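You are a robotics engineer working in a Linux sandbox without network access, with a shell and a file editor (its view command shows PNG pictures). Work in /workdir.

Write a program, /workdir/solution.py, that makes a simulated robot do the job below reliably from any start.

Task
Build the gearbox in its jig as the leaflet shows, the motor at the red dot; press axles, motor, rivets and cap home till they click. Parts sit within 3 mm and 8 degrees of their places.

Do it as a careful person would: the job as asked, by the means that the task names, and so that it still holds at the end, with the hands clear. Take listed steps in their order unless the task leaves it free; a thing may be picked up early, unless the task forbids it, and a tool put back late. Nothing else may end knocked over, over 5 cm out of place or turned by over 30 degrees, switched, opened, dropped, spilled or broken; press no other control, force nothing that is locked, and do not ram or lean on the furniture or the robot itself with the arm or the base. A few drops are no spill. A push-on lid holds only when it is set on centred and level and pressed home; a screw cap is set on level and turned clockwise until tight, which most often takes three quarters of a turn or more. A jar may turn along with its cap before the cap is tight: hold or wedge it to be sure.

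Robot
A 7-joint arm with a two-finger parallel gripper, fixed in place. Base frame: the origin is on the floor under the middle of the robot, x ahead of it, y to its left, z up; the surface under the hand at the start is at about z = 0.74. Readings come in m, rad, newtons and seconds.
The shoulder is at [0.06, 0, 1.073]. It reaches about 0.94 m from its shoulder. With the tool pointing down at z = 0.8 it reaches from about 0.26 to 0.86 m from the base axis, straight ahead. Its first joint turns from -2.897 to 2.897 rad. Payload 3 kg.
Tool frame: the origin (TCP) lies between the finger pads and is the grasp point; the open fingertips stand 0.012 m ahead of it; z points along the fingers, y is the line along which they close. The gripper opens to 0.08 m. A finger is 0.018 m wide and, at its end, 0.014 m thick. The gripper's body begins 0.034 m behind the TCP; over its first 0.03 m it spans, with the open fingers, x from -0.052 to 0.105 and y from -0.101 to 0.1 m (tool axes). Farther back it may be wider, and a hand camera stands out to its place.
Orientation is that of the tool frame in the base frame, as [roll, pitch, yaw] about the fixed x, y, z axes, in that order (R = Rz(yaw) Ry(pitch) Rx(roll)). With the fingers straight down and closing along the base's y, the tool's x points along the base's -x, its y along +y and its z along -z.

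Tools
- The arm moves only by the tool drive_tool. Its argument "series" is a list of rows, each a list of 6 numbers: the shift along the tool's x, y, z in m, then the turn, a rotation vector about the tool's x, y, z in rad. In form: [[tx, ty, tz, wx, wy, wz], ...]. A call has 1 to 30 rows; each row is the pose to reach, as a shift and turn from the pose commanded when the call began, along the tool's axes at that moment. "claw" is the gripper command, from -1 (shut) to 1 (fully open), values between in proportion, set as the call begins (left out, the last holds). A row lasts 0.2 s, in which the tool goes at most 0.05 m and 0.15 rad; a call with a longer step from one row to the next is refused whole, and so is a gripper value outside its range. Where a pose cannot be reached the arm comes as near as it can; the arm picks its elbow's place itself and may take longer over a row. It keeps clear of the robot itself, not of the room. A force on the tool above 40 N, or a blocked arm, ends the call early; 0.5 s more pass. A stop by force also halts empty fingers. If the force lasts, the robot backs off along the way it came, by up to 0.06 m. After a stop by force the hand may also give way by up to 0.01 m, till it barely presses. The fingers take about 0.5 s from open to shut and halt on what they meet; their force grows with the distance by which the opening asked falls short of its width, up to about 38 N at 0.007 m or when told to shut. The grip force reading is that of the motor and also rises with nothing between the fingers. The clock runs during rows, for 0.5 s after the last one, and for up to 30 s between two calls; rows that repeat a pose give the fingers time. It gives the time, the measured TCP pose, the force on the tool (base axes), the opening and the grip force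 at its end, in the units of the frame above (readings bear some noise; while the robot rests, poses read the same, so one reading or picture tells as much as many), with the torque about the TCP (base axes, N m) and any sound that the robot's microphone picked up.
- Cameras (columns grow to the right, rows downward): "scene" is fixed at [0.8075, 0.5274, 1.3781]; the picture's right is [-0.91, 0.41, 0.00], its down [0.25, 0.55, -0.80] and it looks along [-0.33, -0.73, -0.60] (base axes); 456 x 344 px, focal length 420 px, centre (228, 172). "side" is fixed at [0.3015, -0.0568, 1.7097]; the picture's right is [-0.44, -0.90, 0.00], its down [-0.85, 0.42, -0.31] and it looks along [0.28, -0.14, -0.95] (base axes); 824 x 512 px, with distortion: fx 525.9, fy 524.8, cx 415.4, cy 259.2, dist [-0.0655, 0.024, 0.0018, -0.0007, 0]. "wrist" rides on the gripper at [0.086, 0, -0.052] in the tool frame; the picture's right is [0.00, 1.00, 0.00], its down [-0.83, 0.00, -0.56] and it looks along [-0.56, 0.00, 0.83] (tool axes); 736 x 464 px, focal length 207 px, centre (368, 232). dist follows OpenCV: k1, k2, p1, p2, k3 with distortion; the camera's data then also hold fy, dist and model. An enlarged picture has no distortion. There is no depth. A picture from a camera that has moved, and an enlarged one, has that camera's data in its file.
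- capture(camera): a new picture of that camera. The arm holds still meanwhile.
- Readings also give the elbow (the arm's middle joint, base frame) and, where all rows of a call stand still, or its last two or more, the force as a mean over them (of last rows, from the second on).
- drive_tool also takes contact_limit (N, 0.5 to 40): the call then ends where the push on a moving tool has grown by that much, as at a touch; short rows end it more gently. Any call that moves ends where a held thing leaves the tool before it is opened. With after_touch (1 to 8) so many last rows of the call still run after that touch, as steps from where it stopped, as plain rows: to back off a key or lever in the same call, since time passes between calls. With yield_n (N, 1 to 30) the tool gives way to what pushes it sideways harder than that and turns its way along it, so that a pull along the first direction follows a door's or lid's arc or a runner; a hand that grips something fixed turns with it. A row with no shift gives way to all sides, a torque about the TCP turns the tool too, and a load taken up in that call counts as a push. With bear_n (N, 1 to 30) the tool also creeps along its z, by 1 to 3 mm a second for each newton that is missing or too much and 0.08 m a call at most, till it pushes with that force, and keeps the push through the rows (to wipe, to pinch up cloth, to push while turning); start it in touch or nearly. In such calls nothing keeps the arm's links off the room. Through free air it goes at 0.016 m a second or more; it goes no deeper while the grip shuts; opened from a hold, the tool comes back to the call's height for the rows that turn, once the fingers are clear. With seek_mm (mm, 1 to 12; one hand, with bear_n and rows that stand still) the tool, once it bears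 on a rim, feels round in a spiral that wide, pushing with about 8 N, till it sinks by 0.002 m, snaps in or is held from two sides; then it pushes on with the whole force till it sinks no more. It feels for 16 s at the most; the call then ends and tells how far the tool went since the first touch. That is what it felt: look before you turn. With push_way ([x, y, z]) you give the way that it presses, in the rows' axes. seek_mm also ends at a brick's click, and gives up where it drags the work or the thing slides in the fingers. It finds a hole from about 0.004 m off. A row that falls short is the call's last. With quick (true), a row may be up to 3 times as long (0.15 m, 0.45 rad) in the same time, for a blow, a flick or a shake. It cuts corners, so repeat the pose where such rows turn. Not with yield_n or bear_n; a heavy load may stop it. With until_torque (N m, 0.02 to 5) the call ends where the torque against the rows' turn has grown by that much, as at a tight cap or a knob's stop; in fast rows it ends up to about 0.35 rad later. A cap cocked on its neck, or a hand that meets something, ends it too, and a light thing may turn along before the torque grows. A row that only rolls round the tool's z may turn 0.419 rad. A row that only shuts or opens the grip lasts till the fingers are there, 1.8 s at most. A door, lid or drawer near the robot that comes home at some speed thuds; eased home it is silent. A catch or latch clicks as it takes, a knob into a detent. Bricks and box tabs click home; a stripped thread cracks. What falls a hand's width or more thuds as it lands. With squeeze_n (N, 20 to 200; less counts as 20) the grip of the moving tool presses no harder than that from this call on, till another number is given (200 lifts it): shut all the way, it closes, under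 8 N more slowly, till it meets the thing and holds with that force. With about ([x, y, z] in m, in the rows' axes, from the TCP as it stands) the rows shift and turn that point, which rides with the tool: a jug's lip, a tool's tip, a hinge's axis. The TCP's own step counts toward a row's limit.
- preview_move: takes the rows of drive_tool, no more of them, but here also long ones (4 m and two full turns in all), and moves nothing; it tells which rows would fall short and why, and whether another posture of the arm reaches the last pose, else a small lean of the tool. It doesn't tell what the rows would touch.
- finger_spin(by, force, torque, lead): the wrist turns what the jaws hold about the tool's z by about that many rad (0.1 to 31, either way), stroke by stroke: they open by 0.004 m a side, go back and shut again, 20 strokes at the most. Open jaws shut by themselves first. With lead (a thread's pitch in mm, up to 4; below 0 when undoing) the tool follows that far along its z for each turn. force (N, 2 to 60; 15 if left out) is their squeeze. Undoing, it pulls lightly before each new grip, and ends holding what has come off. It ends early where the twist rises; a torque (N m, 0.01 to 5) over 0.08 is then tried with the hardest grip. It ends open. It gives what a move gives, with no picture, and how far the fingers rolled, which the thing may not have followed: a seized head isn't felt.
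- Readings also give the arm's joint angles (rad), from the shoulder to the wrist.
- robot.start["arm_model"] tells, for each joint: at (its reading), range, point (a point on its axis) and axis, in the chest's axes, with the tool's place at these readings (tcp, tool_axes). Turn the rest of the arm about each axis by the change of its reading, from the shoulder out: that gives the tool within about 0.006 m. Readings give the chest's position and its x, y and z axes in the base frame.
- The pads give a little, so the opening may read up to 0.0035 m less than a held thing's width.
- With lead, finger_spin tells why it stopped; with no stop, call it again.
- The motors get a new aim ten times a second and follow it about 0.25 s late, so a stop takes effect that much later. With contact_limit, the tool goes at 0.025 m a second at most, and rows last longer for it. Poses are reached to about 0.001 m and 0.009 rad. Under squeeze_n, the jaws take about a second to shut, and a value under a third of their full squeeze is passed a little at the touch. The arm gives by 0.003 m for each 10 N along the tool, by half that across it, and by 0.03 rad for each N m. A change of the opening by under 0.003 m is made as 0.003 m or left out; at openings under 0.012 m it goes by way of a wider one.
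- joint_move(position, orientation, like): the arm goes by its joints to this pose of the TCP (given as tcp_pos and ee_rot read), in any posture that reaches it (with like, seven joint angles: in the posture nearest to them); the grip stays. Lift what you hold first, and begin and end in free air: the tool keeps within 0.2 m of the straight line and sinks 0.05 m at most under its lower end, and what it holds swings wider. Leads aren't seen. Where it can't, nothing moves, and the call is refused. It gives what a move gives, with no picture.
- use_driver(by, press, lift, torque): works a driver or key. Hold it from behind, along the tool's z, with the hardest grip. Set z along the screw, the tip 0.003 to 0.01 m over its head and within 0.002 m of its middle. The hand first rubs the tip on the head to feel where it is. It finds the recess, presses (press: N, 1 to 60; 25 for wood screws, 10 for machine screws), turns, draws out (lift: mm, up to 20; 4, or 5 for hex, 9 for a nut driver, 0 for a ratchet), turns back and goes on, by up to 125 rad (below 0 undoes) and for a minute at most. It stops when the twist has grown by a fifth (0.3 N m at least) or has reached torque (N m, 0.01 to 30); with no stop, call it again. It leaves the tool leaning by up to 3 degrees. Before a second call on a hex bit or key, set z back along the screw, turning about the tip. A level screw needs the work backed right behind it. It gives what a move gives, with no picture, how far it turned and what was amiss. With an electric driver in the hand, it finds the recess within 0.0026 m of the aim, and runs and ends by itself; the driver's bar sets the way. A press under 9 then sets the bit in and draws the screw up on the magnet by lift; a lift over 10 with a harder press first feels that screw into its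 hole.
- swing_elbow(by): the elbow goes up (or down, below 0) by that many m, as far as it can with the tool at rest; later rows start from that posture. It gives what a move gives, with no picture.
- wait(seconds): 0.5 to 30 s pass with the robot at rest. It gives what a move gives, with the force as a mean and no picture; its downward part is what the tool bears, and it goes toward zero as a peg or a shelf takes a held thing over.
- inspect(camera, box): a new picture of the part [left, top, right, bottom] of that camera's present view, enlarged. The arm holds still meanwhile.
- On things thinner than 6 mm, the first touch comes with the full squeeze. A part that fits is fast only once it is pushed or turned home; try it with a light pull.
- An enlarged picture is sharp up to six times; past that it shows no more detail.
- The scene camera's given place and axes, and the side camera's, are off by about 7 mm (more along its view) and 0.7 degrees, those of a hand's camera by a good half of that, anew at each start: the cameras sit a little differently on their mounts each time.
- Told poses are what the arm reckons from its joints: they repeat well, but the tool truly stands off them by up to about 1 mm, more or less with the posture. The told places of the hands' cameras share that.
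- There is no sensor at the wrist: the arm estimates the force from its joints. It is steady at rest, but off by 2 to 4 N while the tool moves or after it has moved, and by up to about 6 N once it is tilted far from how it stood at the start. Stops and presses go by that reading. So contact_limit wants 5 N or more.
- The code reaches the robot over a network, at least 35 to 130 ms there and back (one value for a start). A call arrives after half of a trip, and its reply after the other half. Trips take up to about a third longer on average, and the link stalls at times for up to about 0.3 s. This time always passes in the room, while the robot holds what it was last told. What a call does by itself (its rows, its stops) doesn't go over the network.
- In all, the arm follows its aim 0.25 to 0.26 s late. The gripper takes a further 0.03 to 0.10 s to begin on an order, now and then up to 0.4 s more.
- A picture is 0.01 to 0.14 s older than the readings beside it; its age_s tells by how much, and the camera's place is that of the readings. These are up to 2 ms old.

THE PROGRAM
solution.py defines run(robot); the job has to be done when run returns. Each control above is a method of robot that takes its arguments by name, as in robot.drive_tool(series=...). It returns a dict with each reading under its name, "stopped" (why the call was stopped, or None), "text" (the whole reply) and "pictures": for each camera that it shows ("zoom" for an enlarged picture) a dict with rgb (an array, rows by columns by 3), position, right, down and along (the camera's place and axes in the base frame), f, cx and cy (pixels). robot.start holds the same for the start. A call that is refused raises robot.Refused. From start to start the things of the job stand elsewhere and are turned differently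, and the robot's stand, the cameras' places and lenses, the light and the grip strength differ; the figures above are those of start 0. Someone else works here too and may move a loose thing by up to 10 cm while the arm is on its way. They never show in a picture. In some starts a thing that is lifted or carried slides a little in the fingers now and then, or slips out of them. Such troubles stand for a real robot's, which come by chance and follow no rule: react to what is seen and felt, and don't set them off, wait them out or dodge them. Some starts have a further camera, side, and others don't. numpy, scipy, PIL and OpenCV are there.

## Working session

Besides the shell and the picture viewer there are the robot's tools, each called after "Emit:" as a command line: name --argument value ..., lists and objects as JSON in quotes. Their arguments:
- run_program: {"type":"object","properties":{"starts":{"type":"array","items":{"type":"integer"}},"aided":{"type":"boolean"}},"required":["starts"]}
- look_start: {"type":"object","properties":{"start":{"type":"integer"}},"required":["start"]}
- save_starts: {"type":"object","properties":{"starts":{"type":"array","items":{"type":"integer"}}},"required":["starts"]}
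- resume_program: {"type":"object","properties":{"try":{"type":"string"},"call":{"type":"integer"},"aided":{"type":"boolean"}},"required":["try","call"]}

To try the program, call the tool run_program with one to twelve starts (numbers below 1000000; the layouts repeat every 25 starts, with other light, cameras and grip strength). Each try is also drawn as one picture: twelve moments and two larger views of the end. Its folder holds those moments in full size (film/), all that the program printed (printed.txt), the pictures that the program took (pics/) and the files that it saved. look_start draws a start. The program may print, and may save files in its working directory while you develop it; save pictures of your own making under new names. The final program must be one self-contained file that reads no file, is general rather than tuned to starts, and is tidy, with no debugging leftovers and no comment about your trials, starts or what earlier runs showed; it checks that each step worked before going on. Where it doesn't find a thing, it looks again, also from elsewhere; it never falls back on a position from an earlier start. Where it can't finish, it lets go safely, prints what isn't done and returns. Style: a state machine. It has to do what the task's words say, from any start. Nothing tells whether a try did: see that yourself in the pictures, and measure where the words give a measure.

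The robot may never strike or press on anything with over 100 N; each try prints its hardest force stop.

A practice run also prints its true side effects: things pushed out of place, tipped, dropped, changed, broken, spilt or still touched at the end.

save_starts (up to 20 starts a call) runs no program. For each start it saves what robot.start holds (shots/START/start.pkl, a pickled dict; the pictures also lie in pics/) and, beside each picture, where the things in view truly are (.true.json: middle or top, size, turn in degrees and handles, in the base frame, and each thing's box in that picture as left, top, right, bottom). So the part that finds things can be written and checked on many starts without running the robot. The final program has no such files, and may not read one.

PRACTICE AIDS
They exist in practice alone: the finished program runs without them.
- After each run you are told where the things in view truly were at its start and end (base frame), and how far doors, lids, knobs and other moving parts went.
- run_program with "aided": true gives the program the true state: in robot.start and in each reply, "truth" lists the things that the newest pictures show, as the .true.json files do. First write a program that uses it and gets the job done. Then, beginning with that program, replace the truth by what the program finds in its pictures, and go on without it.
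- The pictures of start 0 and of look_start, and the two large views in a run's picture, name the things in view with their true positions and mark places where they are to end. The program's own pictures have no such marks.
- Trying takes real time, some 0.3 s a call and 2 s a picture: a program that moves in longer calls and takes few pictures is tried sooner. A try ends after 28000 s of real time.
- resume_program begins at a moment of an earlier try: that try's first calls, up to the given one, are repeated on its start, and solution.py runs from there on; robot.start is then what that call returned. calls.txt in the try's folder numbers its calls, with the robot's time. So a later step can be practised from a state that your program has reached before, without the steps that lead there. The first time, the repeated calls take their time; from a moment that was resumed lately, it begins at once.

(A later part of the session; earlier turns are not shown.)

```bash
cd /workdir && cat src/f_plan.py
```

```text
# ---------------------------------------------------------------- room for the hand

def skin(sections, spacing):
    """Points over a body whose sections across z are rectangles (z, x0, x1, y0, y1); the first one is its face."""
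    sections = np.array(sections, float)
    points = []
    for i, (a, b) in enumerate(zip(sections, sections[1:])):
        for t in np.linspace(0, 1, math.ceil(abs(b[0] - a[0]) / (1.5 * spacing)) + 1)[min(i, 1):]:
            z, x0, x1, y0, y1 = a + t * (b - a)
            xs, ys = (np.linspace(lo, hi, math.ceil(abs(hi - lo) / spacing) + 1) for lo, hi in ((x0, x1), (y0, y1)))
            points += [(x, y, z) for x in xs for y in ys
                       if z == sections[0, 0] or x in (xs[0], xs[-1]) or y in (ys[0], ys[-1])]
    return np.array(points) * MM


def finger_points(shut, opened):
    """The space that both fingers sweep between two openings (mm)."""
    inner, outer = shut / 2, opened / 2
    one = np.vstack([skin([(12, -9, 9, inner, outer + 14), (-2, -9, 9, inner, outer + 18)], 3.5),
                     skin([(-8, -10, 10, inner, outer + 21), (-20, -10.5, 10.5, inner, outer + 26)], 6)])
    return np.vstack([one, one * (1, -1, 1)])


BODY = np.vstack([
    skin([(-36, -20, 20, -98, 98), (-50, -22, 22, -102, 102)], 11),
    skin([(-70, -26, 26, -104, 104), (-126, -33, 33, -104, 104)], 26),
    skin([(-45, -52, -20, -19, 19), (-85, -52, -20, -19, 19)], 11),
    skin([(-49, 86, 93, -14, 14), (-59, 72, 105, -14, 14), (-72, 70, 111, -14, 14), (-90, 50, 100, -14, 14)], 11),
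    *(circle(14) * 58 * MM - EZ * depth * MM for depth in range(120, 300, 35))])
SIGHT = np.linspace((25, 0, -8), (80, 0, -48), 10) * MM     # from the camera to the fingers
WRIST_BALL = 75 * MM * np.vstack([circle(8), circle(6) * 0.7 - 0.7 * EZ, -EZ])


class Relief:
    """The height of everything round a place, widened by each of some margins."""

    def __init__(self, heights, origin, cell, margins):
        self.origin, self.cell = origin, cell
        self.maps = [cv2.dilate(heights, disc(margin * MM / cell)) for margin in margins]

    def room(self, points):
        """For each margin, by how much the rows of points stay above everything."""
        cells = ((points[..., :2] - self.origin) / self.cell + 0.5).astype(np.int32).clip(0, len(self.maps[0]) - 1)
        index = cells[..., 1] * len(self.maps[0]) + cells[..., 0]
        return [(points[..., 2] - heights.ravel()[index]).min(-1) for heights in self.maps]


def carried(tools, points):
    return points.astype(np.float32) @ tools[:, :3, :3].transpose(0, 2, 1).astype(np.float32) + \
        tools[:, None, :3, 3].astype(np.float32)


class Site:
    """Rates poses of the tool near one place: how well the arm reaches them and how much room the hand has."""

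    def __init__(self, joints, near, far, failed):
        self.joints, self.near, self.far, self.failed = joints, near, far, failed

    def reach(self, tools):
        keys = np.round(np.hstack([tools[:, :3, 3] / (8 * MM), tools[:, :3, 1:3].reshape(-1, 6) * 40]))
        _, chosen, back = np.unique(keys, axis=0, return_index=True, return_inverse=True)
        q, room, points = self.joints.solve(tools[chosen])
        balls = np.concatenate([(points[:, 5] + t * (points[:, 3] - points[:, 5]))[:, None] + WRIST_BALL
                                for t in (0.0, 0.25, 0.5)], 1)
        cost = (np.maximum(0.35 - room, 0) / 0.25) ** 2 + (np.maximum(np.abs(q[:, 4]) - 1.7, 0) / 0.5) ** 2
        return np.where((room > 0.06) & (self.far.room(balls)[0] > 0), cost, np.inf)[back.ravel()]

    def body(self, tools):
        tight, wide = self.far.room(carried(tools, BODY))
        cost = 0.4 * (wide < 2.4 * MM) + 0.4 * np.maximum(1 - tight / (8 * MM), 0)
        cost += 1.5 * (self.far.room(carried(tools, SIGHT))[0] < 0)
        return np.where(tight > 2.4 * MM, cost, np.inf)

    def fingers(self, tools, points):
        rooms = np.array(self.near.room(carried(tools, points))) < 0.6 * MM
        return np.where(rooms[0], np.inf, 0.8 * rooms[1] + 0.3 * rooms[2])

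    def aloft(self, tools, points):
        return np.where(self.far.room(carried(tools, points))[1] > 10 * MM, 0.0, np.inf)

    def rate(self, tools, points, aloft=False):
        shape = tools.shape[:-2]
        tools = tools.reshape(-1, 4, 4)
        tilt = np.arccos(np.clip(-tools[:, 2, 2], -1, 1))
        bearing = self.joints.bearing(tools[:, :3, 3])
        turned = 1 + tools[:, 0, 0] * np.cos(bearing) + tools[:, 1, 0] * np.sin(bearing)
        cost = np.where(tilt < 60 * DEG, 0.6 * (tilt / (30 * DEG)) ** 2 + 0.12 * turned, np.inf)
        for T in self.failed:
            near = np.linalg.norm(tools[:, :3, 3] - T[:3, 3], axis=1) < 0.045
            cost += 2.5 * near * ((tools[:, :3, :3] * T[:3, :3]).sum((1, 2)) > 1 + 2 * math.cos(20 * DEG))
        for test in (self.reach, self.body, lambda rows: (self.aloft if aloft else self.fingers)(rows, points)):
            left = np.isfinite(cost)
            if left.any():
                cost[left] += test(tools[left])
        return cost.reshape(shape)


# ---------------------------------------------------------------- grasps

OPENING = 6.0           # by how many mm the fingers stand wider than a part
RAKE = 45.0             # how many mm a part is drawn out of a corner
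LEANS = np.array([0, 4, 8, 12, 16, 20, 25, 30, 34, 38, 42, 45, 48, 50, 52]) * DEG
PAD_CORNERS = np.array([(x, 0, z) for x in (-9, 9) for z in (12, -6)]) * MM


@dataclass
class Grasp:
    cost: float
    tool: np.ndarray        # where the tool takes the part
    part: np.ndarray        # the part's pose at that moment
    width: float
    rough: bool = False         # good only to move the part to a free spot
    goal: object = None
    spot: np.ndarray = None     # the part's pose when it is let go


def tilt_of(T):
    return angle_between(T[:3, 2], EZ)


def spins(centre, count):
    """Turns about the upright line through a point."""
    return np.array([pose(centre) @ flat_pose(0, 0, 0, a) @ pose(-centre) for a in np.arange(count) * 2 * math.pi / count])


def settled(kind, T, within=5):
    """A part's pose, stood plumb where it is so within some degrees; a round one with its y level."""
    middle, axis = at(T, z=kind.height / 2), T[:3, 2]
    if abs(axis[2]) > math.cos(within * DEG) and not kind.length:
        axis = EZ * np.sign(axis[2])
    return pose(middle - axis * kind.height / 2 * MM, frame_along(axis, -EZ if kind.round else T[:3, 0]))


def lies_thin(kind, T):
    """Whether the fingers have to touch the ground to get hold of a part."""
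    return kind is AXLE and abs(T[2, 2]) < 0.2


def closings(kind, T):
    """The ways to close on a part: direction, width, the points that the pads may meet, their weight, a cost."""
    zs = np.arange(kind.band[0] + 0.25, kind.band[1], 0.5)
    line = np.outer(zs, EZ) * MM
    share = 0.5 / min(9.0, kind.band[1] - kind.band[0])
    plumb = abs(T[2, 2]) > math.cos(5 * DEG)
    if kind.length:
        strip = np.vstack([line + EX * x * MM for x in np.arange(-kind.length / 2, kind.length / 2, 2)])
        ways = [(T[:3, 1], kind.width, strip, share / 8, 0.0)]
    elif kind is MOTOR and plumb:
        ways = [(T[:3, :3] @ direction(a * DEG), 20, line, share, c) for a, c in ((90, 0.0), (65, 0.4), (115, 0.4))]
        ways.append((T[:3, 0], 14.5, line, share, 0.2))
    elif kind is MOTOR:
        across = unit(np.cross(EZ, T[:3, 2]))
        ways = [(across, 20, line, share, 0.0) if abs(across @ T[:3, 1]) > 0.75 else (T[:3, 0], 14.5, line, share, 0.3)]
    elif lies_thin(kind, T):
        ways = [(T[:3, 1], kind.width, line - 1.2 * MM * EX, 4 * share, 0.0)]
    else:
        ways = [(T[:3, 1], kind.width, line, share, 0.0)]
    if abs(T[2, 2]) < 0.35 and not kind.length and not kind.shelf and kind is not AXLE:
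        face = np.vstack([circle(12) * r * MM for r in (0.6, 1.4)]) + EZ * kind.height / 2 * MM
        ways.append((T[:3, 2], kind.height, face, 1 / 24, 1.5))
    if kind.round and plumb:
        return ways
    return [(side * way[0], *way[1:]) for way in ways for side in SIDES]


def holds(kind, T, closing, patch, weight):
    """Poses of the tool that close along one direction on a part, and the cost of each for its grip."""
    patch = apply(T, patch)
    middle = patch.mean(0)
    base = frame_along(np.cross(np.cross(closing, -EZ), closing), np.cross(closing, -EZ))
    ahead, down = base[:, 0], base[:, 2]
    lowest = (apply(T, kind.shape.corners) @ down).max()
    if kind.shelf and T[2, 2] > 0.99:
        lowest = at(T, z=kind.shelf) @ down
    span = np.abs((patch - middle) @ ahead).max() / MM
    shifts = np.arange(-60, 61, 10.0) if kind.length else np.arange(-24, 24.1, 1.5)
    shifts = shifts[np.abs(shifts) < span + (0 if kind.length else 7)]
    rises = np.r_[-4, -2, 0.8, 1.6, 2.6, 4, 5.5, 7, 8.5, np.arange(10, 28, 2)]
    tools = []
    for lean in np.r_[-LEANS[:0:-1], LEANS]:
        R = base @ rot(EY * lean)
        corners = PAD_CORNERS @ R.T
        centre = R @ np.array([-5.5 * np.sin(2 * lean), 0, 7]) * MM
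        for shift, rise in itertools.product(shifts, rises):
            depth = lowest - rise * MM - (corners @ down).max() - middle @ down
            tools.append(pose(middle + ahead * (shift * MM - centre @ ahead) + down * depth, R))
    tools = np.array(tools)
    seen = np.einsum("hpi,hij->hpj", patch - tools[:, None, :3, 3], tools[:, :3, :3]) / MM
    inside = np.minimum(np.minimum(9 - np.abs(seen[..., 0]), 12 - seen[..., 2]), seen[..., 2] + 6)
    cover = np.clip(inside / 2, 0, 1) * weight
    share = cover.sum(1)
    contact = (cover[..., None] * seen).sum(1) / np.maximum(share, 1e-9)[:, None]
    cost = 3 * (1 - np.minimum(share, 1)) ** 2 + 0.3 * (contact[:, 0] / 6) ** 2 + 0.2 * ((contact[:, 2] - 6) / 6) ** 2
    body = np.einsum("hpi,hij->hpj", apply(T, kind.shape.corners) - tools[:, None, :3, 3], tools[:, :3, :3]) / MM
    good = (share > 0.25) & (body[..., 2].min(1) > -31)
    if kind.length:
        cost += (((tools[:, :3, 3] - middle) @ ahead) / (40 * MM)) ** 2
    if kind.shelf:
        good &= ((carried(tools, PAD_CORNERS) - T[:3, 3]) @ T[:3, 2]).min(1) > (kind.shelf + 0.6) * MM
    return tools[good], cost[good]


def ways_to_take(kind, T, site):
    """For each way of closing, the holds that have room, cheapest first."""
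    kind = WHEEL if kind is GEAR and T[2, 2] < -0.7 else kind
    T = settled(kind, T)
    turns = spins(T[:3, 3], 24 if kind.round and abs(T[2, 2]) > 0.9999 else 1)
    for closing, width, patch, weight, extra in closings(kind, T):
        tools, cost = holds(kind, T, closing, patch, weight)
        if len(tools):
            rated = site.rate(turns @ tools[:, None], finger_points(width, width + OPENING))
            cost = cost + extra + rated.min(1) + (closing[2] / 0.2) ** 2
            best = rated.argmin(1)
            order = [i for i in np.argsort(cost) if np.isfinite(cost[i])]
            yield [Grasp(cost[i], turns[best[i]] @ tools[i], turns[best[i]] @ T, width) for i in order]


def rough_ways(kind, T, site, slant):
    """Holds that leave the part's pose in the hand in doubt: the case by a post, a small part askew.

    The line along which the fingers close rises by slant (degrees), which gets the hand into a corner.
    """
    if kind is CASE and not slant:
        for place in POSTS:
            for grasps in ways_to_take(POST, T @ pose(np.r_[place, 0] * MM), site):
                yield [Grasp(g.cost, g.tool, T, g.width, True) for g in grasps]
    elif not kind.length and (slant or tilt_of(T) > 5 * DEG):
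        corners = apply(T, kind.shape.corners)
        corners = corners[kind.shape.corners[:, 2] > kind.shelf * MM] if kind.shelf and tilt_of(T) < 5 * DEG else corners
        for angle in np.arange(0, 360, 15) * DEG:
            closing = unit(direction(angle) + EZ * math.tan(slant * DEG))
            across = corners @ closing
            centre = at(T, z=kind.height / 2)
            centre[2] = max(centre[2], corners[:, 2].max() - 5 * MM) if slant else centre[2]
            centre += closing * ((across.max() + across.min()) / 2 - centre @ closing)
            patch = apply(inv(T), centre + np.array(list(itertools.product((-1, 1), repeat=3))) * MM)
            tools, cost = holds(kind, T, closing, patch, 1 / 8)
            width = np.ptp(across) / MM
            if len(tools):
                cost = cost + site.rate(tools, finger_points(width, width + OPENING))
                yield [Grasp(cost[i], tools[i], T, width, True) for i in np.argsort(cost) if np.isfinite(cost[i])]


def way_to_rake(kind, T, site, toward):
    """How one finger of the open hand best draws a part some way toward a place, or None."""
    corners, middle = apply(T, kind.shape.corners), at(T, z=kind.height / 2)
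    fingers = finger_points(80, 80)
    tools, shifts = [], []
    for yaw, side, slant, lean in itertools.product(range(0, 360, 10), SIDES, (0, 5, 10, 15), range(-40, 41, 10)):
        R = tool_axes(yaw * DEG) @ rot(EY * lean * DEG) @ rot(EX * side * slant * DEG)
        behind = unit(side * R[:, 1] * (1, 1, 0))
        place = middle + behind * (((corners - middle) @ behind).max() + 3 * MM) - R @ (-lean / 6, side * 40, 12) * MM
        place[2] = corners[:, 2].min() + MM - (fingers @ R[2]).min()
        tools.append(pose(place, R))
        shifts.append(pose(-behind * RAKE * MM) - np.eye(4))
    tools, shifts = np.array(tools), np.array(shifts)
    cost = sum(site.rate(tools + share * shifts, fingers) for share in (0, 0.33, 0.67, 1)) / 4
    cost -= 2 * unit(shifts[:, :3, 3]) @ unit(toward - middle)
    i = cost.argmin()
    return Grasp(cost[i], tools[i], T, 80 - OPENING, True, spot=T + shifts[i]) if np.isfinite(cost[i]) else None


def cheapest_move(ways, goal, site, best=None):
    """The grasp, and the pose among a goal's, that together cost least, or else the best so far."""
    for grasps in ways:
        for start in range(0, len(grasps), 40):
            batch = grasps[start:start + 40]
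            if best and batch[0].cost + goal.costs.min() >= best.cost:
                break
            width = batch[0].width
            in_part = np.array([inv(g.part) @ g.tool for g in batch])
            cost = site.rate(goal.poses @ in_part[:, None], finger_points(width, width + OPENING - 2)) + goal.costs
            cost += np.array([g.cost for g in batch])[:, None]
            i, j = np.unravel_index(cost.argmin(), cost.shape)
            if cost[i, j] < (best.cost if best else np.inf):
                best = replace(batch[i], cost=cost[i, j], goal=goal, spot=goal.poses[j])
    return best
```

```bash
cd /workdir && cat src/i_bench.py
```

```text
# ---------------------------------------------------------------- the leaflet's steps and the bench

@dataclass(eq=False)
class Step:
    kind: Kind
    seat: tuple             # in mm from the middle of the case's underside
    entry: float            # the part is guided over so many mm above its seat
    lifts: tuple = (0,)     # the heights above its seat at which it may be let go
    clicks: bool = False


AXLE_TOP = 37
STEPS = [
    Step(CASE, (0, 0, 0), 6),
    *(Step(AXLE, (x, 0, 4), top - 4, clicks=True) for x, top in zip(AXLE_X, BOSS_TOPS)),
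    *(Step(GEAR, (x, 0, top), AXLE_TOP - top, (30 - top, 31.5 - top)) for x, top in zip(AXLE_X[:3], BOSS_TOPS)),
    Step(OUTPUT, (AXLE_X[3], 0, BOSS_TOPS[3]), AXLE_TOP - BOSS_TOPS[3], (7.5, 9)),
    Step(MOTOR, (MOTOR_X, 0, 8.75), 9, (0, 2, 4, 5.5), clicks=True),
    *(Step(kind, (x, 0, top + 7.5), AXLE_TOP - top - 7.5, (23 - top, 24.5 - top)) for kind, x, top in zip(SLEEVES, AXLE_X, BOSS_TOPS)),
    Step(PLATE, (0, 0, 34), 21),
    *(Step(RIVET, (x, y, 28), 9, (0, 2, 4), clicks=True) for x, y in POSTS),
    Step(ROLLER, (AXLE_X[3], 0, 37), 18, (0, 3, 6)),
    Step(CAP, (AXLE_X[3], 0, 49), 6, (0, 2), clicks=True)]

# What holds a part upright on the board: the places, the height of the part's underside, the guided depth.
HOLDERS = {AXLE: (AXLE_CUPS, 6, 11), RIVET: (RIVET_CUPS, 9, 9), MOTOR: ([MOTOR_RING], 10, 7)}
UPSIDE_DOWN = pose(R=DOWN)


@dataclass(eq=False)
class Goal:
    """A place to bring a part to, with all the poses in which it may be let go there."""
    name: str
    seat: np.ndarray
    entry: float
    poses: np.ndarray
    costs: np.ndarray


def alike_poses(kind, T, count=24):
    """The poses that a part cannot be told apart in."""
    turns = list(spins(np.zeros(3), count if kind.round else 2 if kind is MOTOR else 1))
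    flips = [np.eye(4), pose(EZ * kind.height * MM, rot(EX * math.pi))][:1 + kind.flips]
    return [T @ turn @ flip for flip in flips for turn in turns]


def guided_goal(name, kind, seat, entry, lifts, cost):
    rows = [(moved(T, EZ * lift * MM), cost + 0.2 * (lift - lifts[0])) for lift in lifts for T in alike_poses(kind, seat)]
    return Goal(name, seat, entry * MM, *map(np.array, zip(*rows)))


class Bench:
    """What is known of where everything is."""

    def __init__(self, joints, board, jig):
        self.joints, self.board, self.jig = joints, board, jig
        self.fixtures = [board, jig]
        self.loose = []
        self.spares = {}        # for each kind, the next likeliest places of a part
        self.built = {}         # the part of each step that is done
        self.failed = []        # poses that the tool did not get to
        self.clutter = None

    @property
    def floor(self):
        return self.board.pose[2, 3]

    def things(self, but=None):
        return [thing for thing in [*self.fixtures, *self.built.values(), *self.loose] if thing is not but]

    def missing(self):
        """How many parts of each kind are nowhere to be seen."""
        return Counter(step.kind for step in STEPS if step not in self.built) - Counter(part.kind for part in self.loose)

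    def carries(self, part, slack, but=None):
        """Whether the bench or a known thing lies close under a part."""
        corners = np.vstack(part.blocks)
        low, high = corners.min(0) - slack, corners.max(0) + slack
        blocks = [block for thing in self.things(but) for block in thing.blocks]
        return low[2] < self.floor or any((block.max(0) > low).all() and (block.min(0) < high).all() for block in blocks)

    def seat(self, step):
        return self.jig.pose @ pose(np.add(step.seat, (0, 0, JIG_TOP)) * MM)

    def register(self, views, fixture):
        """What makes told poses true near the jig or the board, in the posture of these views."""
        whole = near = fixture.kind.shape
        if fixture is self.jig and self.built:
            near = Shape()
            for step in self.built:
                near.include(step.kind.shape, np.add(step.seat, (0, 0, JIG_TOP)), rims=not step.kind.toothed)
            whole = Shape().include(near).include(whole)
        solids = [part.solid for part in self.loose if distance(part.middle, fixture.middle) < 0.2]

        def error(x):
            return fixture.pose @ flat_pose(*x) @ inv(fixture.pose)

        x = np.zeros(4)
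        for shape, spread, widths in ((whole, (1.5, 1.5, 0.5, 0.3), (2, 1.3, 0.8, 0.5)),
                                      (near, (0.4, 0.4, 0.1, 0.3), (0.5, 0.35, 0.25))):
            x, met = fit_edges(lambda x: [(v, shape, fixture.pose, solids, error(x) @ v.pose) for v in views],
                               x, np.array(spread) * (MM, MM, MM, DEG), widths)
        return error(x) if met > 0.25 else np.eye(4), met

    def on_jig(self, part):
        return (np.abs(apply(inv(self.jig.pose), part.middle)[:2]) < np.array([76, 42]) * MM + min(part.kind.radius, 0.03) / 2).all()

    def undo(self, step):
        """Counts a step as not done, and with it those whose parts keep the hand from its part."""
        for later in STEPS[STEPS.index(step):]:
            covers = later.kind is PLATE or later.seat[:2] == step.seat[:2] and later.kind is not GEAR
            if covers and later in self.built:
                self.loose.append(self.built.pop(later))

    def relief(self, things, centre, half, cell, margins):
        origin = centre[:2] - half * MM
        points = grid(flat_pose(*origin, 0, 0), (0, 2 * half), (0, 2 * half), cell)
        heights = np.zeros(points.shape[:2], np.float32)
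        for block in sorted((block for thing in things for block in thing.blocks), key=lambda b: b[:, 2].max()):
            fill_hull(heights, (block[:, :2] - origin) / (cell * MM), float(block[:, 2].max()))
        return Relief(np.maximum(heights, self.clutter.at(points) + np.float32(self.floor)), origin, cell * MM, margins)

    def overview(self, but=None):
        return self.relief(self.things(but), at(self.board.pose, -100, -130), 640, 4, (6, 14))

    def site(self, centre, part, lying_there=True, reach=50):
        near = self.relief(self.things(part), centre, reach + part.kind.radius / MM, 0.5, (0.6, 1.5, 3))
        return Site(self.joints, near, self.overview(None if lying_there else part), self.failed)

    def free_spot(self, part=None):
        """An open place on the mat that the arm reaches with ease, away from where a part lies now."""
        relief = self.overview()
        heights = relief.maps[0]
        room = cv2.distanceTransform(np.uint8(heights < self.floor + MM), cv2.DIST_L2, 5) * relief.cell
        points = np.dstack([*np.meshgrid(*[o + np.arange(len(heights)) * relief.cell for o in relief.origin]), 0 * heights + self.floor])
        reach = np.linalg.norm((points - self.joints.shoulder)[..., :2], axis=2)
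        wanted = 0.085 + (part.kind.radius if part else 0) / 2
        score = np.minimum(room, wanted) - np.maximum(np.abs(reach - 0.52) - 0.06, 0)
        score -= 0.03 * np.linalg.norm(points - self.jig.pose[:3, 3], axis=2)
        return points[np.unravel_index(score.argmax(), score.shape)]

    def open_goal(self, name, part, turns, costs, lifts=(0.5,)):
        """Poses on a free spot, for some turns of the part."""
        spot, rows = self.free_spot(part), []
        for (R, cost), lift in itertools.product(zip(turns, costs), lifts):
            T = about_middle(part.kind, spot, R)
            rise = self.floor + lift * MM - apply(T, part.kind.shape.corners)[:, 2].min()
            rows.append((moved(T, EZ * rise), cost + 0.15 * lift))
        return Goal(name, pose(spot), 0.0, *map(np.array, zip(*rows)))

    def goals(self, part, step, used):
        """Where a part may go next, best first: its seat, or a place from which that is easier to reach."""
        kind, tilt = part.kind, tilt_of(part.pose)
        tilt = min(tilt, math.pi - tilt) if kind.flips else tilt
        if step:
            cost = 5.0 * (tilt > 25 * DEG and kind not in HOLDERS and used["upright"] < 3)
            yield guided_goal("seat", kind, self.seat(step), step.entry, step.lifts, cost)
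        if kind in HOLDERS:
            yield from self.holder_goals(part, 3.0 + 3 * used["holder"])
        else:
            for share, cost in ((0, 3.0), (0.3, 3.5), (0.6, 5.0), (0.9, 7.0)):
                if not share or share * kind.tipping < tilt and not kind.length:
                    yield self.tilted_goal("upright", part, share * kind.tipping, cost + 3 * used["upright"])
        if not kind.length and kind is not GEAR and tilt > 40 * DEG:
            for angle, cost in ((90, 5.0), (105, 6.0)) if tilt > 140 * DEG else ((90, 9.0),):
                yield self.tilted_goal("lying", part, angle * DEG, cost + 4 * used["lying"])

    def holder_goals(self, part, cost):
        """The free holders of a part's kind that are nearest to the jig."""
        places, height, entry = HOLDERS[part.kind]
        seats = [self.board.pose @ pose(np.r_[place, height] * MM) for place in places]
        seats = [T for T in seats if all(distance(other.middle[:2], T[:2, 3]) > 0.012 + other.kind.radius / 2
                                         for other in self.loose if not other.kind.length)]
        for T in sorted(seats, key=lambda T: distance(T[:3, 3], self.jig.pose[:3, 3]))[:2]:
            yield guided_goal("holder", replace(part.kind, flats=False), T, entry, (0, 2, 4), cost)

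    def tilted_goal(self, name, part, tilt, cost):
        """A free spot, with the part tilted by an angle; a lying part is best left across the arm's reach."""
        outward = direction(self.joints.bearing(self.free_spot(part)))
        ends = [T[:3, :3] for T in alike_poses(part.kind, np.eye(4), 1)][::1 + (part.kind is MOTOR)]
        turns = [rot(EZ * angle * DEG) @ rot(EY * side * tilt) @ end
                 for angle in range(0, 360, 30 if tilt else 15) for side in (SIDES if tilt else (1,)) for end in ends]
        costs = [cost + 3 * abs(R[:, 2] @ outward) * (name == "lying") for R in turns]
        return self.open_goal(name, part, turns, costs, (0.5, 4, 12, 28) if tilt else (0.5, 3))

    def plan(self, part, step, used):
        """The next move for a part, or None where the hand has no room to take it."""
        site = self.site(part.middle, part)
        ways, best = [grasps for grasps in ways_to_take(part.kind, part.pose, site) if grasps], None
        for goal in self.goals(part, step, used) if ways else ():
            if not best or goal.costs.min() + min(grasps[0].cost for grasps in ways) < best.cost:
                best = self.plan_onward(part, ways, goal, best)
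        for slant in (0, 8, -8, 15, -15, 20, -20):
            if not best or best.cost > 16 and not slant:
                ways += rough_ways(part.kind, part.pose, site, slant)
                best = self.plan_onward(part, ways, self.aside_goal(part, 11.0 + 6 * used["aside"]), best)
        if not best and not part.kind.length and not self.on_jig(part):
            best = way_to_rake(part.kind, part.pose, self.site(part.middle, part, reach=160), self.free_spot(part))
        return best

    def aside_goal(self, part, cost=0.0):
        """A free spot, with the part leaning as it does now."""
        turns = [rot(EZ * angle * DEG) @ part.pose[:3, :3] for angle in range(0, 360, 15)]
        return self.open_goal("aside", part, turns, [cost] * len(turns), (1.5, 10, 20, 35))

    def plan_onward(self, part, ways, goal, best=None):
        return cheapest_move(ways, goal, self.site(goal.seat[:3, 3], part, False), best)

    def plan_push(self, part, step):
        """An upright grasp with which to bring home a part that is in its guide already."""
        seat = self.seat(step)
        up = EZ * max(part.middle[2] - at(seat, z=part.kind.height / 2)[2], 0.0)
        home = moved(part.pose, -up)
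        grasps = [grasp for way in ways_to_take(part.kind, home, self.site(part.middle, part)) for grasp in way]
        best = min(grasps, key=lambda grasp: grasp.cost + 4 * tilt_of(grasp.tool @ UPSIDE_DOWN), default=None)
        return best and replace(best, tool=moved(best.tool, up), part=moved(best.part, up), spot=best.part,
                                goal=Goal("home", best.part, step.entry * MM, None, None))

    def look_poses(self, part, eyes, avoid):
        """Two poses of the tool, turned alike, from which the camera sees a part well."""
        centre, scale = part.middle, 1.6 if part.kind.length else 1.0
        bearing = self.joints.bearing(centre)
        pairs, costs = [], []
        for yaw, lean, (x, z, cost) in itertools.product(np.arange(12) * 30 * DEG + bearing, (0, 15, 30), LOOKS):
            R = tool_axes(yaw, direction(bearing - math.pi / 2) * lean * DEG)
            pairs.append([pose(centre - R @ (x, 45 * side, z) * MM * scale, R) for side in SIDES])
            costs.append(cost + sum(max(0.0, 1.2 - distance(eyes.camera(pairs[-1][0])[:3, 3], old) / 0.1) for old in avoid))
        pairs = np.array(pairs)
        costs = costs + Site(self.joints, None, self.overview(), self.failed).rate(pairs, finger_points(0, 80), aloft=True).mean(1)
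        points = apply(part.pose, part.kind.shape.corners[::3]) * 0.8 + centre * 0.2
        others = [thing for thing in self.things(part) if distance(thing.middle, centre) < thing.kind.radius + 0.05]
        best = np.argsort(costs)[:40]
        for i in best:
            for T in pairs[i]:
                eye = eyes.camera(T)[:3, 3]
                costs[i] += 2 * np.mean(sum(thing.hides(points, eye) for thing in others) > 0)
        i = min(best, key=lambda i: costs[i])
        return list(pairs[i]) if np.isfinite(costs[i]) else []


# Where a part may lie in the tool's x and z (mm) to be looked at, and what each choice costs.
LOOKS = ((45, 75, 0.1), (10, 80, 0.0), (-35, 85, 0.6), (-80, 110, 1.5))
```

```bash
cd /workdir && cat src/a_head.py src/c_models.py src/e_arm.py
```

```text
"""Builds the note feed gearbox in its jig, in the order of the leaflet."""
import itertools
import math
import re
from collections import Counter
from dataclasses import dataclass, replace
from enum import Enum, auto
from functools import cached_property
from operator import itemgetter

import cv2
import numpy as np
from scipy import fft, ndimage
from scipy.spatial.transform import Rotation

MM = 1e-3
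DEG = math.pi / 180
EX, EY, EZ = np.eye(3)
first, second = itemgetter(0), itemgetter(1)


# ---------------------------------------------------------------- poses

def unit(v):
    v = np.asarray(v, float)
    return v / (np.linalg.norm(v, axis=-1, keepdims=True) + 1e-12)


def rot(vec):
    return cv2.Rodrigues(np.asarray(vec, float))[0]


def rotvec(R):
    return Rotation.from_matrix(R[:3, :3]).as_rotvec()


def pose(p=(0, 0, 0), R=None):
    T = np.eye(4)
    T[:3, 3] = p
    if R is not None:
        T[:3, :3] = R
    return T


def flat_pose(x, y, z, yaw):
    return pose((x, y, z), rot(EZ * yaw))


def inv(T):
    return pose(-T[:3, :3].T @ T[:3, 3], T[:3, :3].T)


def apply(T, points):
    return np.asarray(points, float) @ T[:3, :3].T + T[:3, 3]


def at(T, x=0.0, y=0.0, z=0.0):
    """The place of a point that is given in mm in the frame T."""
    return apply(T, np.array([x, y, z]) * MM)


def moved(T, shift):
    return pose(T[:3, 3] + shift, T[:3, :3])


def nudged(T, step):
    """T shifted by step[:3] and turned by step[3:] about its origin, in the parent's axes."""
    return pose(T[:3, 3] + step[:3], rot(step[3:]) @ T[:3, :3])


def line_between(a, b, step, turn=0.14):
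    """Poses on the straight way from a to b, no farther apart than a step (m) and a turn (rad)."""
    change = np.r_[b[:3, 3] - a[:3, 3], rotvec(b @ inv(a))]
    count = max(1, math.ceil(np.linalg.norm(change[:3]) / step), math.ceil(np.linalg.norm(change[3:]) / turn))
    return [nudged(a, change * (i + 1) / count) for i in range(count)]


def heading(T):
    return math.atan2(T[1, 0], T[0, 0])


def wrap(angle):
    return (angle + math.pi) % (2 * math.pi) - math.pi


def direction(angle):
    return np.array([math.cos(angle), math.sin(angle), 0.0])


def angle_between(a, b):
    return math.acos(np.clip(np.dot(unit(a), unit(b)), -1, 1))


def frame_along(z, x=None):
    """Axes whose z is given and whose x lies as near to the given one as it can."""
    z = unit(z)
    if x is None or np.linalg.norm(np.cross(z, unit(x))) < 1e-3:
        x = EX if abs(z[0]) < 0.8 else EY
    y = unit(np.cross(z, x))
    return np.column_stack([np.cross(y, z), y, z])


def distance(a, b):
    return float(np.linalg.norm(np.asarray(a) - np.asarray(b)))


# ---------------------------------------------------------------- the kit (sizes in mm)

AXLE_X = (-30, -6, 18, 42)
BOSS_TOPS = (10, 14, 18, 22)
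POSTS = ((-60.5, -21), (-60.5, 21), (60.5, -21), (60.5, 21))
MOTOR_X = -53
AXLE_CUPS = [(-126 + 36 * i, -58) for i in range(4)]
RIVET_CUPS = [(18 + 36 * i, -58) for i in range(4)]
GEAR_PEGS = [(-125 + 50 * i, 55) for i in range(4)]
MOTOR_RING = (-125, -2)
JIG_TOP = 8
RED_DOT = (-82.7, 0, JIG_TOP)
LEAFLET_LEAN = 28 * DEG
SIDES = (-1, 1)
TOP_ONLY, BOTTOM_ONLY, NO_RIMS = (False, True), (True, False), (False, False)
MIRROR = ("pale", "beige", "mat", "dark")


def board_shape():
    shape = Shape(2.0, "beige").box((-155, 155), (-85, 85), (0, 6))
    for place in AXLE_CUPS:
        shape.cone(5.5, 6, 17, *place).ring(2.36, 17, *place)
    for place in RIVET_CUPS:
        shape.cone(4.4, 6, 18, *place).ring(2.4, 18, *place)
    for place in GEAR_PEGS:
        shape.cone(5.8, 6, 14, *place)
    return shape.paint("beige", "dark").cone(9.4, 6, 17, *MOTOR_RING).ring(6.4, 17, *MOTOR_RING)


def jig_shape():
    shape = Shape(2.0, "pale").box((-87.5, 87.5), (-45.5, 45.5), (0, 8))
    shape.paint("red").cone(4, 7, 8, RED_DOT[0], rims=TOP_ONLY, outline=False).paint("dark", "pale")
    for x, y in itertools.product(SIDES, SIDES):
        for chamfer, zs, rims in ((0, (8, 12), BOTTOM_ONLY), (2, (12, 14), TOP_ONLY)):
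            shape.box((54.4 * x, 75.4 * x), ((27.4 + chamfer) * y, 34.4 * y), zs, rims=rims)
            shape.box(((68.4 + chamfer) * x, 75.4 * x), (13.4 * y, 34.4 * y), zs, rims=rims)
    return shape


def case_shape():
    shape = Shape(1.5, "dark").box((-68, 68), (-27, 27), (0, 4))
    shape.box((65.2, 68), (-16, 16), (4, 14), rims=TOP_ONLY)
    shape.box((-64.7, -61), (-10.3, 10.3), (4, 25), rims=TOP_ONLY, uprights=())
    for side in SIDES:
        shape.box((-55, 55), (24.2 * side, 27 * side), (4, 14), rims=TOP_ONLY)
        shape.box((-61, -48), (10.3 * side, 13 * side), (4, 25), rims=TOP_ONLY)
    for place in POSTS:
        shape.cone(5.5, 4, 34, *place).ring(3.1, 34, *place)
    for x, top in zip(AXLE_X, BOSS_TOPS):
        shape.cone(4.1, 4, top, x).ring(2.45, top, x)
    return shape


def plate_shape():
    shape = Shape(1.5, "sky").box((-68, 68), (-27, 27), (0, 3)).ring(11.63, 3, -52).ring(4.76, 3, AXLE_X[3])
    for place in POSTS:
        shape.ring(2.36, 3, *place)
    for x in AXLE_X[:3]:
        shape.ring(2.03, 3, x)
    return shape


def rest_shape():
    shape = Shape(1.5, "beige").box((-48, 48), (-8, 8), (0, 9))
    for side in SIDES:
        shape.box((30.5 * side, 38.5 * side), (-32, 32), (0, 9))
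    return shape


def wheel_shape(colour):
    return Shape(0.8, colour).cone(16.75, 0, 3, outline=False).cone(19, 0, 3, outline=False)


def with_shaft(shape):
    return shape.cone(3.9, 3, 27).cone(2.5, 27, 33)


def axle_shape():
    shape = Shape(0.6, "pale").cone(0.8, 0, 0.7, r1=1.5).cone(1.5, 32.3, 33, r1=0.8)
    return shape.paint(*MIRROR).cone(1.5, 0.7, 32.3, rims=NO_RIMS)


def motor_shape():
    shape = Shape(0.7, "pale").barrel(10.1, 7.2, 26.7, 31.7).cone(3, 31.7, 33.3)
    for side in SIDES:
        for x in SIDES:
            shape.line((x, 6 * side, 31.9), (x, 6 * side, 34.7))
    shape.paint(*MIRROR).barrel(10.1, 7.2, 7.2, 26.7, rims=BOTTOM_ONLY)
    return shape.paint("brass", "yellow").cone(5.6, 0, 4.9, rims=NO_RIMS)


def rivet_shape():
    shape = Shape(0.5, "dark").cone(1.05, 0, 0.8, r1=1.85, rims=BOTTOM_ONLY).cone(1.85, 0.8, 9, rims=NO_RIMS)
    return shape.cone(4.95, 9, 15).cone(4.95, 15, 16, r1=3.95, rims=TOP_ONLY)


@dataclass(eq=False)
class Kind:
    """A sort of thing. Its z points up in the gearbox, from its underside."""
    name: str
    shape: Shape
    height: float = 0.0
    width: float = 0.0      # between the pads
    band: tuple = ()        # the stretch of z that the pads may hold
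    length: float = 0.0     # of the flat sides that the pads hold; 0 for a small part
    shelf: float = 0.0      # the top of a wheel that the fingers must stay above
    flips: bool = False     # alike at both ends
    flats: bool = False     # a small part that is not round
    glint: tuple = ()       # the pale streak on a mirror-like part that lies: its x upward, half its width, its ends
    toothed: Shape = None   # a gear's shape with its teeth
    pitch: float = 0.0      # the turn in degrees after which the teeth repeat

    @property
    def round(self):
        return not self.length and not self.flats

    @property
    def tipping(self):
        """The tilt from which it still falls back onto its underside."""
        return math.atan2(self.shape.corners[:, 0].max() / MM, self.height / (5 if self.shelf else 2))

    @cached_property
    def radius(self):
        """Of the ball about its middle that holds it, in m."""
        return float(np.linalg.norm(self.shape.corners - EZ * self.height / 2 * MM, axis=1).max())


@dataclass(eq=False)
class Thing:
    kind: Kind
    pose: np.ndarray
    score: float = 1.0      # how sure it is that it is there

    @property
    def middle(self):
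        return at(self.pose, z=self.kind.height / 2)

    @property
    def solid(self):
        return self.kind.shape, self.pose

    @property
    def blocks(self):
        return [apply(self.pose, block) for block in self.kind.shape.blocks]

    def hides(self, points, eye):
        return self.kind.shape.hides(apply(inv(self.pose), points), apply(inv(self.pose), eye))


def sleeve(colour, height):
    shape = Shape(0.5, colour).cone(5, 0, height).ring(2.7, 0).ring(2.7, height)
    return Kind(colour + " sleeve", shape, height, 9.6, (0, height), flips=True)


BOARD, JIG, REST = Kind("board", board_shape()), Kind("jig", jig_shape()), Kind("plate rest", rest_shape())
CASE = Kind("case", case_shape(), 34, 54, (1, 14), length=110)
POST = Kind("post", Shape().cone(5.5, 25, 34), 34, 11, (25, 34), shelf=25)
PLATE = Kind("plate", plate_shape(), 3, 54, (0, 3), length=136)
AXLE = Kind("axle", axle_shape(), 33, 3, (1, 32), flips=True, glint=(0.5, 1.0, 1, 32))
GEAR = Kind("white gear", wheel_shape("pale").cone(4.75, 3, 7.5, outline=False).ring(7, 7.5).ring(1.7, 7.5),
            7.5, 10.5, (3, 7.5), shelf=3, toothed=Shape(0.8).teeth(36, 0, 3, 0.5).teeth(12, 3, 7.5).ring(1.7, 7.5), pitch=30)
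OUTPUT = Kind("output gear", with_shaft(wheel_shape("orange")), 33, 7.8, (3, 27), shelf=3,
              toothed=with_shaft(Shape(0.8).teeth(36, 0, 3)), pitch=10)
WHEEL = Kind("wheel", GEAR.shape, 7.5, 35, (0, 3))
MOTOR = Kind("motor", motor_shape(), 32, 20, (8, 31.5), flats=True, glint=(7.2, 6.5, 7.5, 26.7))
SLEEVES = [sleeve("red", 16), sleeve("yellow", 12), sleeve("blue", 8)]
RIVET = Kind("rivet", rivet_shape(), 16, 9.5, (9, 16))
ROLLER = Kind("roller", Shape(0.8, "dark").cone(10.9, 0, 12).ring(4.6, 0).ring(4.6, 12), 12, 21, (0, 12), flips=True)
CAP = Kind("cap", Shape(0.6, "green").cone(7, 0, 8).cone(7, 8, 9, r1=6, rims=TOP_ONLY).ring(2.7, 0), 9, 14, (0, 8.5))

# A finger, with x outward from its pad and y toward its tip: what it hides, and the edges that show best.
FINGER = Shape().box((0, 14.5), (-6.5, 11.5), (-9, 9)).prism([(8, -6), (12, -40), (28, -40), (28, -20), (15, -5)], -11, 11)
PALM = Shape().box((-53, 22), (-104, 104), (-100, -34))


# ---------------------------------------------------------------- the arm

DOWN = np.diag([-1.0, 1.0, -1.0])


def turn_matrices(axis, angles):
    K = np.cross(np.eye(3), axis)
    return np.eye(3) + np.sin(angles)[:, None, None] * K + (1 - np.cos(angles))[:, None, None] * (K @ K)


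def tool_axes(yaw, lean=(0.0, 0.0, 0.0)):
    """The fingers point down, with the camera on the side of -x turned by yaw; then the tool turns by lean."""
    return rot(lean) @ rot(EZ * yaw) @ DOWN


def yaw_and_lean(R):
    across = np.cross(-EZ, R[:3, 2])
    lean = unit(across) * angle_between(-EZ, R[:3, 2])
    return heading(rot(-lean) @ R[:3, :3] @ DOWN), lean


class Kinematics:
    """The arm's joints, from the model that the robot gives of itself."""

    def __init__(self, start):
        model = start["arm_model"]
        chest = pose(start["chest position"], np.array(start["chest axes"]).T)
        self.rest = np.array(model["at"])
        self.limits = np.array(model["range"])
        self.points = apply(chest, model["point"])
        self.axes = unit(np.array(model["axis"]) @ chest[:3, :3].T)
        self.tool = chest @ pose(model["tcp"], Rotation.from_matrix(np.array(model["tool_axes"]).T).as_matrix())
        self.shoulder = self.points[0]

    def forward(self, q):
        """The tool's axes and place, and each joint's point and axis, for rows of joint angles."""
        R, p = np.tile(np.eye(3), (len(q), 1, 1)), np.zeros((len(q), 3))
        points, axes = [], []
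        for point, axis, angles in zip(self.points, self.axes, (q - self.rest).T):
            points.append(R @ point + p)
            axes.append(R @ axis)
            R = R @ turn_matrices(axis, angles)
            p = points[-1] - R @ point
        return R @ self.tool[:3, :3], R @ self.tool[:3, 3] + p, np.stack(points, 1), np.stack(axes, 1)

    def bearing(self, p):
        return np.arctan2(p[..., 1] - self.shoulder[1], p[..., 0] - self.shoulder[0])

    def solve(self, goals):
        """Joint angles with the elbow up, their least distance from a limit, and the joints' points."""
        goals = np.asarray(goals)
        bearing = self.bearing(goals[:, :3, 3] - 0.2 * goals[:, :3, 2])
        q = np.tile([0.0, 0.5, 0.0, 1.7, 0.0, 0.95, 0.0], (len(goals), 1))
        q[:, 0] = bearing
        q[:, 6] = bearing - np.arctan2(-goals[:, 1, 0] - goals[:, 0, 1], goals[:, 1, 1] - goals[:, 0, 0])
        free = [0, 1, 3, 4, 5, 6]
        for _ in range(16):
            R, p, points, axes = self.forward(q)
            miss = np.hstack([goals[:, :3, 3] - p,
                              0.3 * Rotation.from_matrix(goals[:, :3, :3] @ R.transpose(0, 2, 1)).as_rotvec()])
            J = np.concatenate([np.cross(axes, p[:, None] - points), 0.3 * axes], 2)[:, free]
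            step = np.linalg.solve(J @ J.transpose(0, 2, 1) + 1e-4 * np.eye(6), J @ miss[..., None])[..., 0]
            q[:, free] += step / np.maximum(1, np.abs(step).max(1, keepdims=True) / 0.4)
            q[:, 3] = np.maximum(q[:, 3], 0.5)
        middle = self.limits.mean(1)
        q = middle + wrap(q - middle)
        room = np.minimum(q - self.limits[:, 0], self.limits[:, 1] - q).min(1)
        room = np.minimum(room, q[:, 3] - 0.55)
        return q, np.where(np.linalg.norm(miss, axis=1) < 1e-3, room, -1.0), points


class Arm:
    """Moves the tool through poses in the base frame and keeps track of the pose that it aims at."""

    def __init__(self, robot):
        self.robot = robot
        self.joints = Kinematics(robot.start)
        self.reading = robot.start
        self.aim = self.pose
        self.doubt = 1.0        # the aim's variance as a share of one reading's
        self.clicked = False    # whether a part has snapped in since this was last cleared
        self.popped = False     # whether a part has come out of its snap since then

    @property
    def pose(self):
        return pose(self.reading["tcp_pos"], Rotation.from_euler("xyz", self.reading["ee_rot"]).as_matrix())

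    @property
    def gap(self):
        return self.reading["finger_gap"]

    def drive(self, poses, gap=None, loaded=False, **options):
        """One call through the poses; tells why it was stopped, if it was."""
        steps = [inv(self.aim) @ T for T in poses]
        if gap is not None:
            options["claw"] = float(np.clip(gap / 0.04 - 1, -1, 1))
        self.reading = self.robot.drive_tool(series=[[*S[:3, 3], *rotvec(S)] for S in steps], **options)
        for sound in re.findall("snap|click|pop", str(self.reading.get("heard"))):
            self.popped |= sound == "pop" and not self.clicked
            self.clicked = sound != "pop"
        stopped, now = self.reading["stopped"], self.pose
        pressed = loaded or "contact_limit" in options
        self.doubt += (distance(self.aim[:3, 3], poses[-1][:3, 3]) / 0.22) ** 2
        if not stopped and not pressed and self.off(poses[-1]) > 1:
            stopped = "fell short"
        if stopped:
            self.aim, self.doubt = now, 2.0
        elif pressed:
            self.aim = poses[-1]
        else:
            share = self.doubt / (self.doubt + 1)
            error = np.r_[now[:3, 3] - poses[-1][:3, 3], rotvec(now @ inv(poses[-1]))]
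            self.aim, self.doubt = nudged(poses[-1], share * error), share + 0.03
        return stopped

    def off(self, T):
        """How far the tool stands from a pose, as a share of what is usual at most."""
        now = self.pose
        return max(distance(now[:3, 3], T[:3, 3]) / (3 * MM), np.linalg.norm(rotvec(now @ inv(T))) / (1.5 * DEG))

    def follow(self, poses, **options):
        poses = [T for a, b in zip([self.aim, *poses], poses) for T in line_between(a, b, 0.045)]
        while poses:
            turned = np.cumsum([np.linalg.norm(rotvec(inv(a) @ b)) for a, b in zip([self.aim] + poses, poses)])
            count = min(30, int((turned < 2.8).sum()))
            stopped = self.drive(poses[:count], **options)
            if stopped:
                return stopped
            poses = line_between(self.aim, poses[count], 0.045) + poses[count + 1:] if poses[count:] else []
        return None

    def path(self, goals, speed=0.04):
        """Evenly timed poses from the present aim through the goals, setting off and arriving gently."""
        stations = [self.aim, *goals]
        q = self.joints.solve(stations)[0]
        q[0] = self.reading["joint angles"]
        knots = []
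        for T, angles in zip(stations, q):
            yaw, lean = yaw_and_lean(T)
            unwound = angles[0] + angles[2] - angles[6]
            offset = T[:3, 3] - self.joints.shoulder
            knots.append([math.hypot(*offset[:2]), self.joints.bearing(T[:3, 3]), offset[2],
                          unwound + wrap(yaw - unwound), *lean[:2]])
        knots = np.array(knots)
        change = np.diff(knots, axis=0)
        shift = np.hypot(np.hypot(change[:, 0], change[:, 2]), change[:, 1] * np.maximum(knots[1:, 0], knots[:-1, 0]))
        turn = np.abs(change[:, 3]) + np.linalg.norm(change[:, 4:], axis=1)
        rows = np.maximum(np.maximum(shift / speed, turn / 0.135), 1e-3)
        times = np.r_[0, np.cumsum(rows)]
        count = math.ceil(times[-1])
        even = np.linspace(0, times[-1], count + 1)
        eased = np.convolve(np.r_[0, even, times[-1], times[-1]], [0.25, 0.5, 0.25], "valid")
        poses = []
        for t in eased:
            reach, bearing, height, yaw, *lean = (np.interp(t, times, column) for column in knots.T)
            poses.append(pose(self.joints.shoulder + reach * direction(bearing) + height * EZ, tool_axes(yaw, (*lean, 0))))
        return poses

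    def move(self, *goals, speed=0.04, rest=0, **options):
        poses = self.path(goals, speed)
        return self.follow(poses + poses[-1:] * rest, **options)

    def creep(self, goal, limit=8.0, step=1.0 * MM):
        """Goes straight to a pose in short rows; stops at a touch."""
        return self.follow(line_between(self.aim, goal, step), contact_limit=limit)

    @property
    def contorted(self):
        """Whether the elbow has swung far out or the wrist has flipped over."""
        q = self.reading["joint angles"]
        return abs(q[2]) > 1.1 or q[5] < 0.05 and abs(q[4]) > 1.1

    @property
    def wrist_bend(self):
        """The turn of the tool that would straighten a wrist which is bent backward."""
        q = np.array([self.reading["joint angles"]])
        return self.joints.forward(q)[3][0, 5] * max(-q[0, 5], 0.0)

    def unwind(self, T):
        """Goes to a pose by the joints, into the usual posture. Tells whether it could."""
        try:
            self.reading = self.robot.joint_move(position=T[:3, 3].tolist(), like=self.joints.solve([T])[0][0].tolist(),
                                                 orientation=Rotation.from_matrix(T[:3, :3]).as_euler("xyz").tolist())
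        except self.robot.Refused:
            return False
        self.aim, self.doubt = self.pose, 2.0
        return not self.reading["stopped"]

    def press(self, force, travel):
        """Presses down till it clicks, has gone so far or bears with the force; then takes the load off.

        Under a load the tool gives way upward and outward, so the aim goes down and inward.
        """
        start, top, unloaded = self.aim, self.pose[2, 3], self.reading["force"][2]
        inward = -direction(self.joints.bearing(start[:3, 3]))
        depth = sunk = 0.0
        for _ in range(9):
            missing = force - (self.reading["force"][2] - unloaded)
            if missing < 1.5 or self.clicked or sunk > travel:
                break
            depths = depth + min(0.35 * missing, 4.0) * MM * np.array([0.3, 0.65, 1, 1])
            if self.drive([moved(start, 0.25 * (d - sunk) * inward - d * EZ) for d in depths], loaded=True):
                return top - self.pose[2, 3]
            depth, sunk = depths[-1], top - self.pose[2, 3]
        self.drive([moved(start, -sunk * EZ)] * 2, loaded=True)
        return sunk

    def grip(self, gap):
        return self.drive([self.aim], gap=gap, loaded=True)
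```

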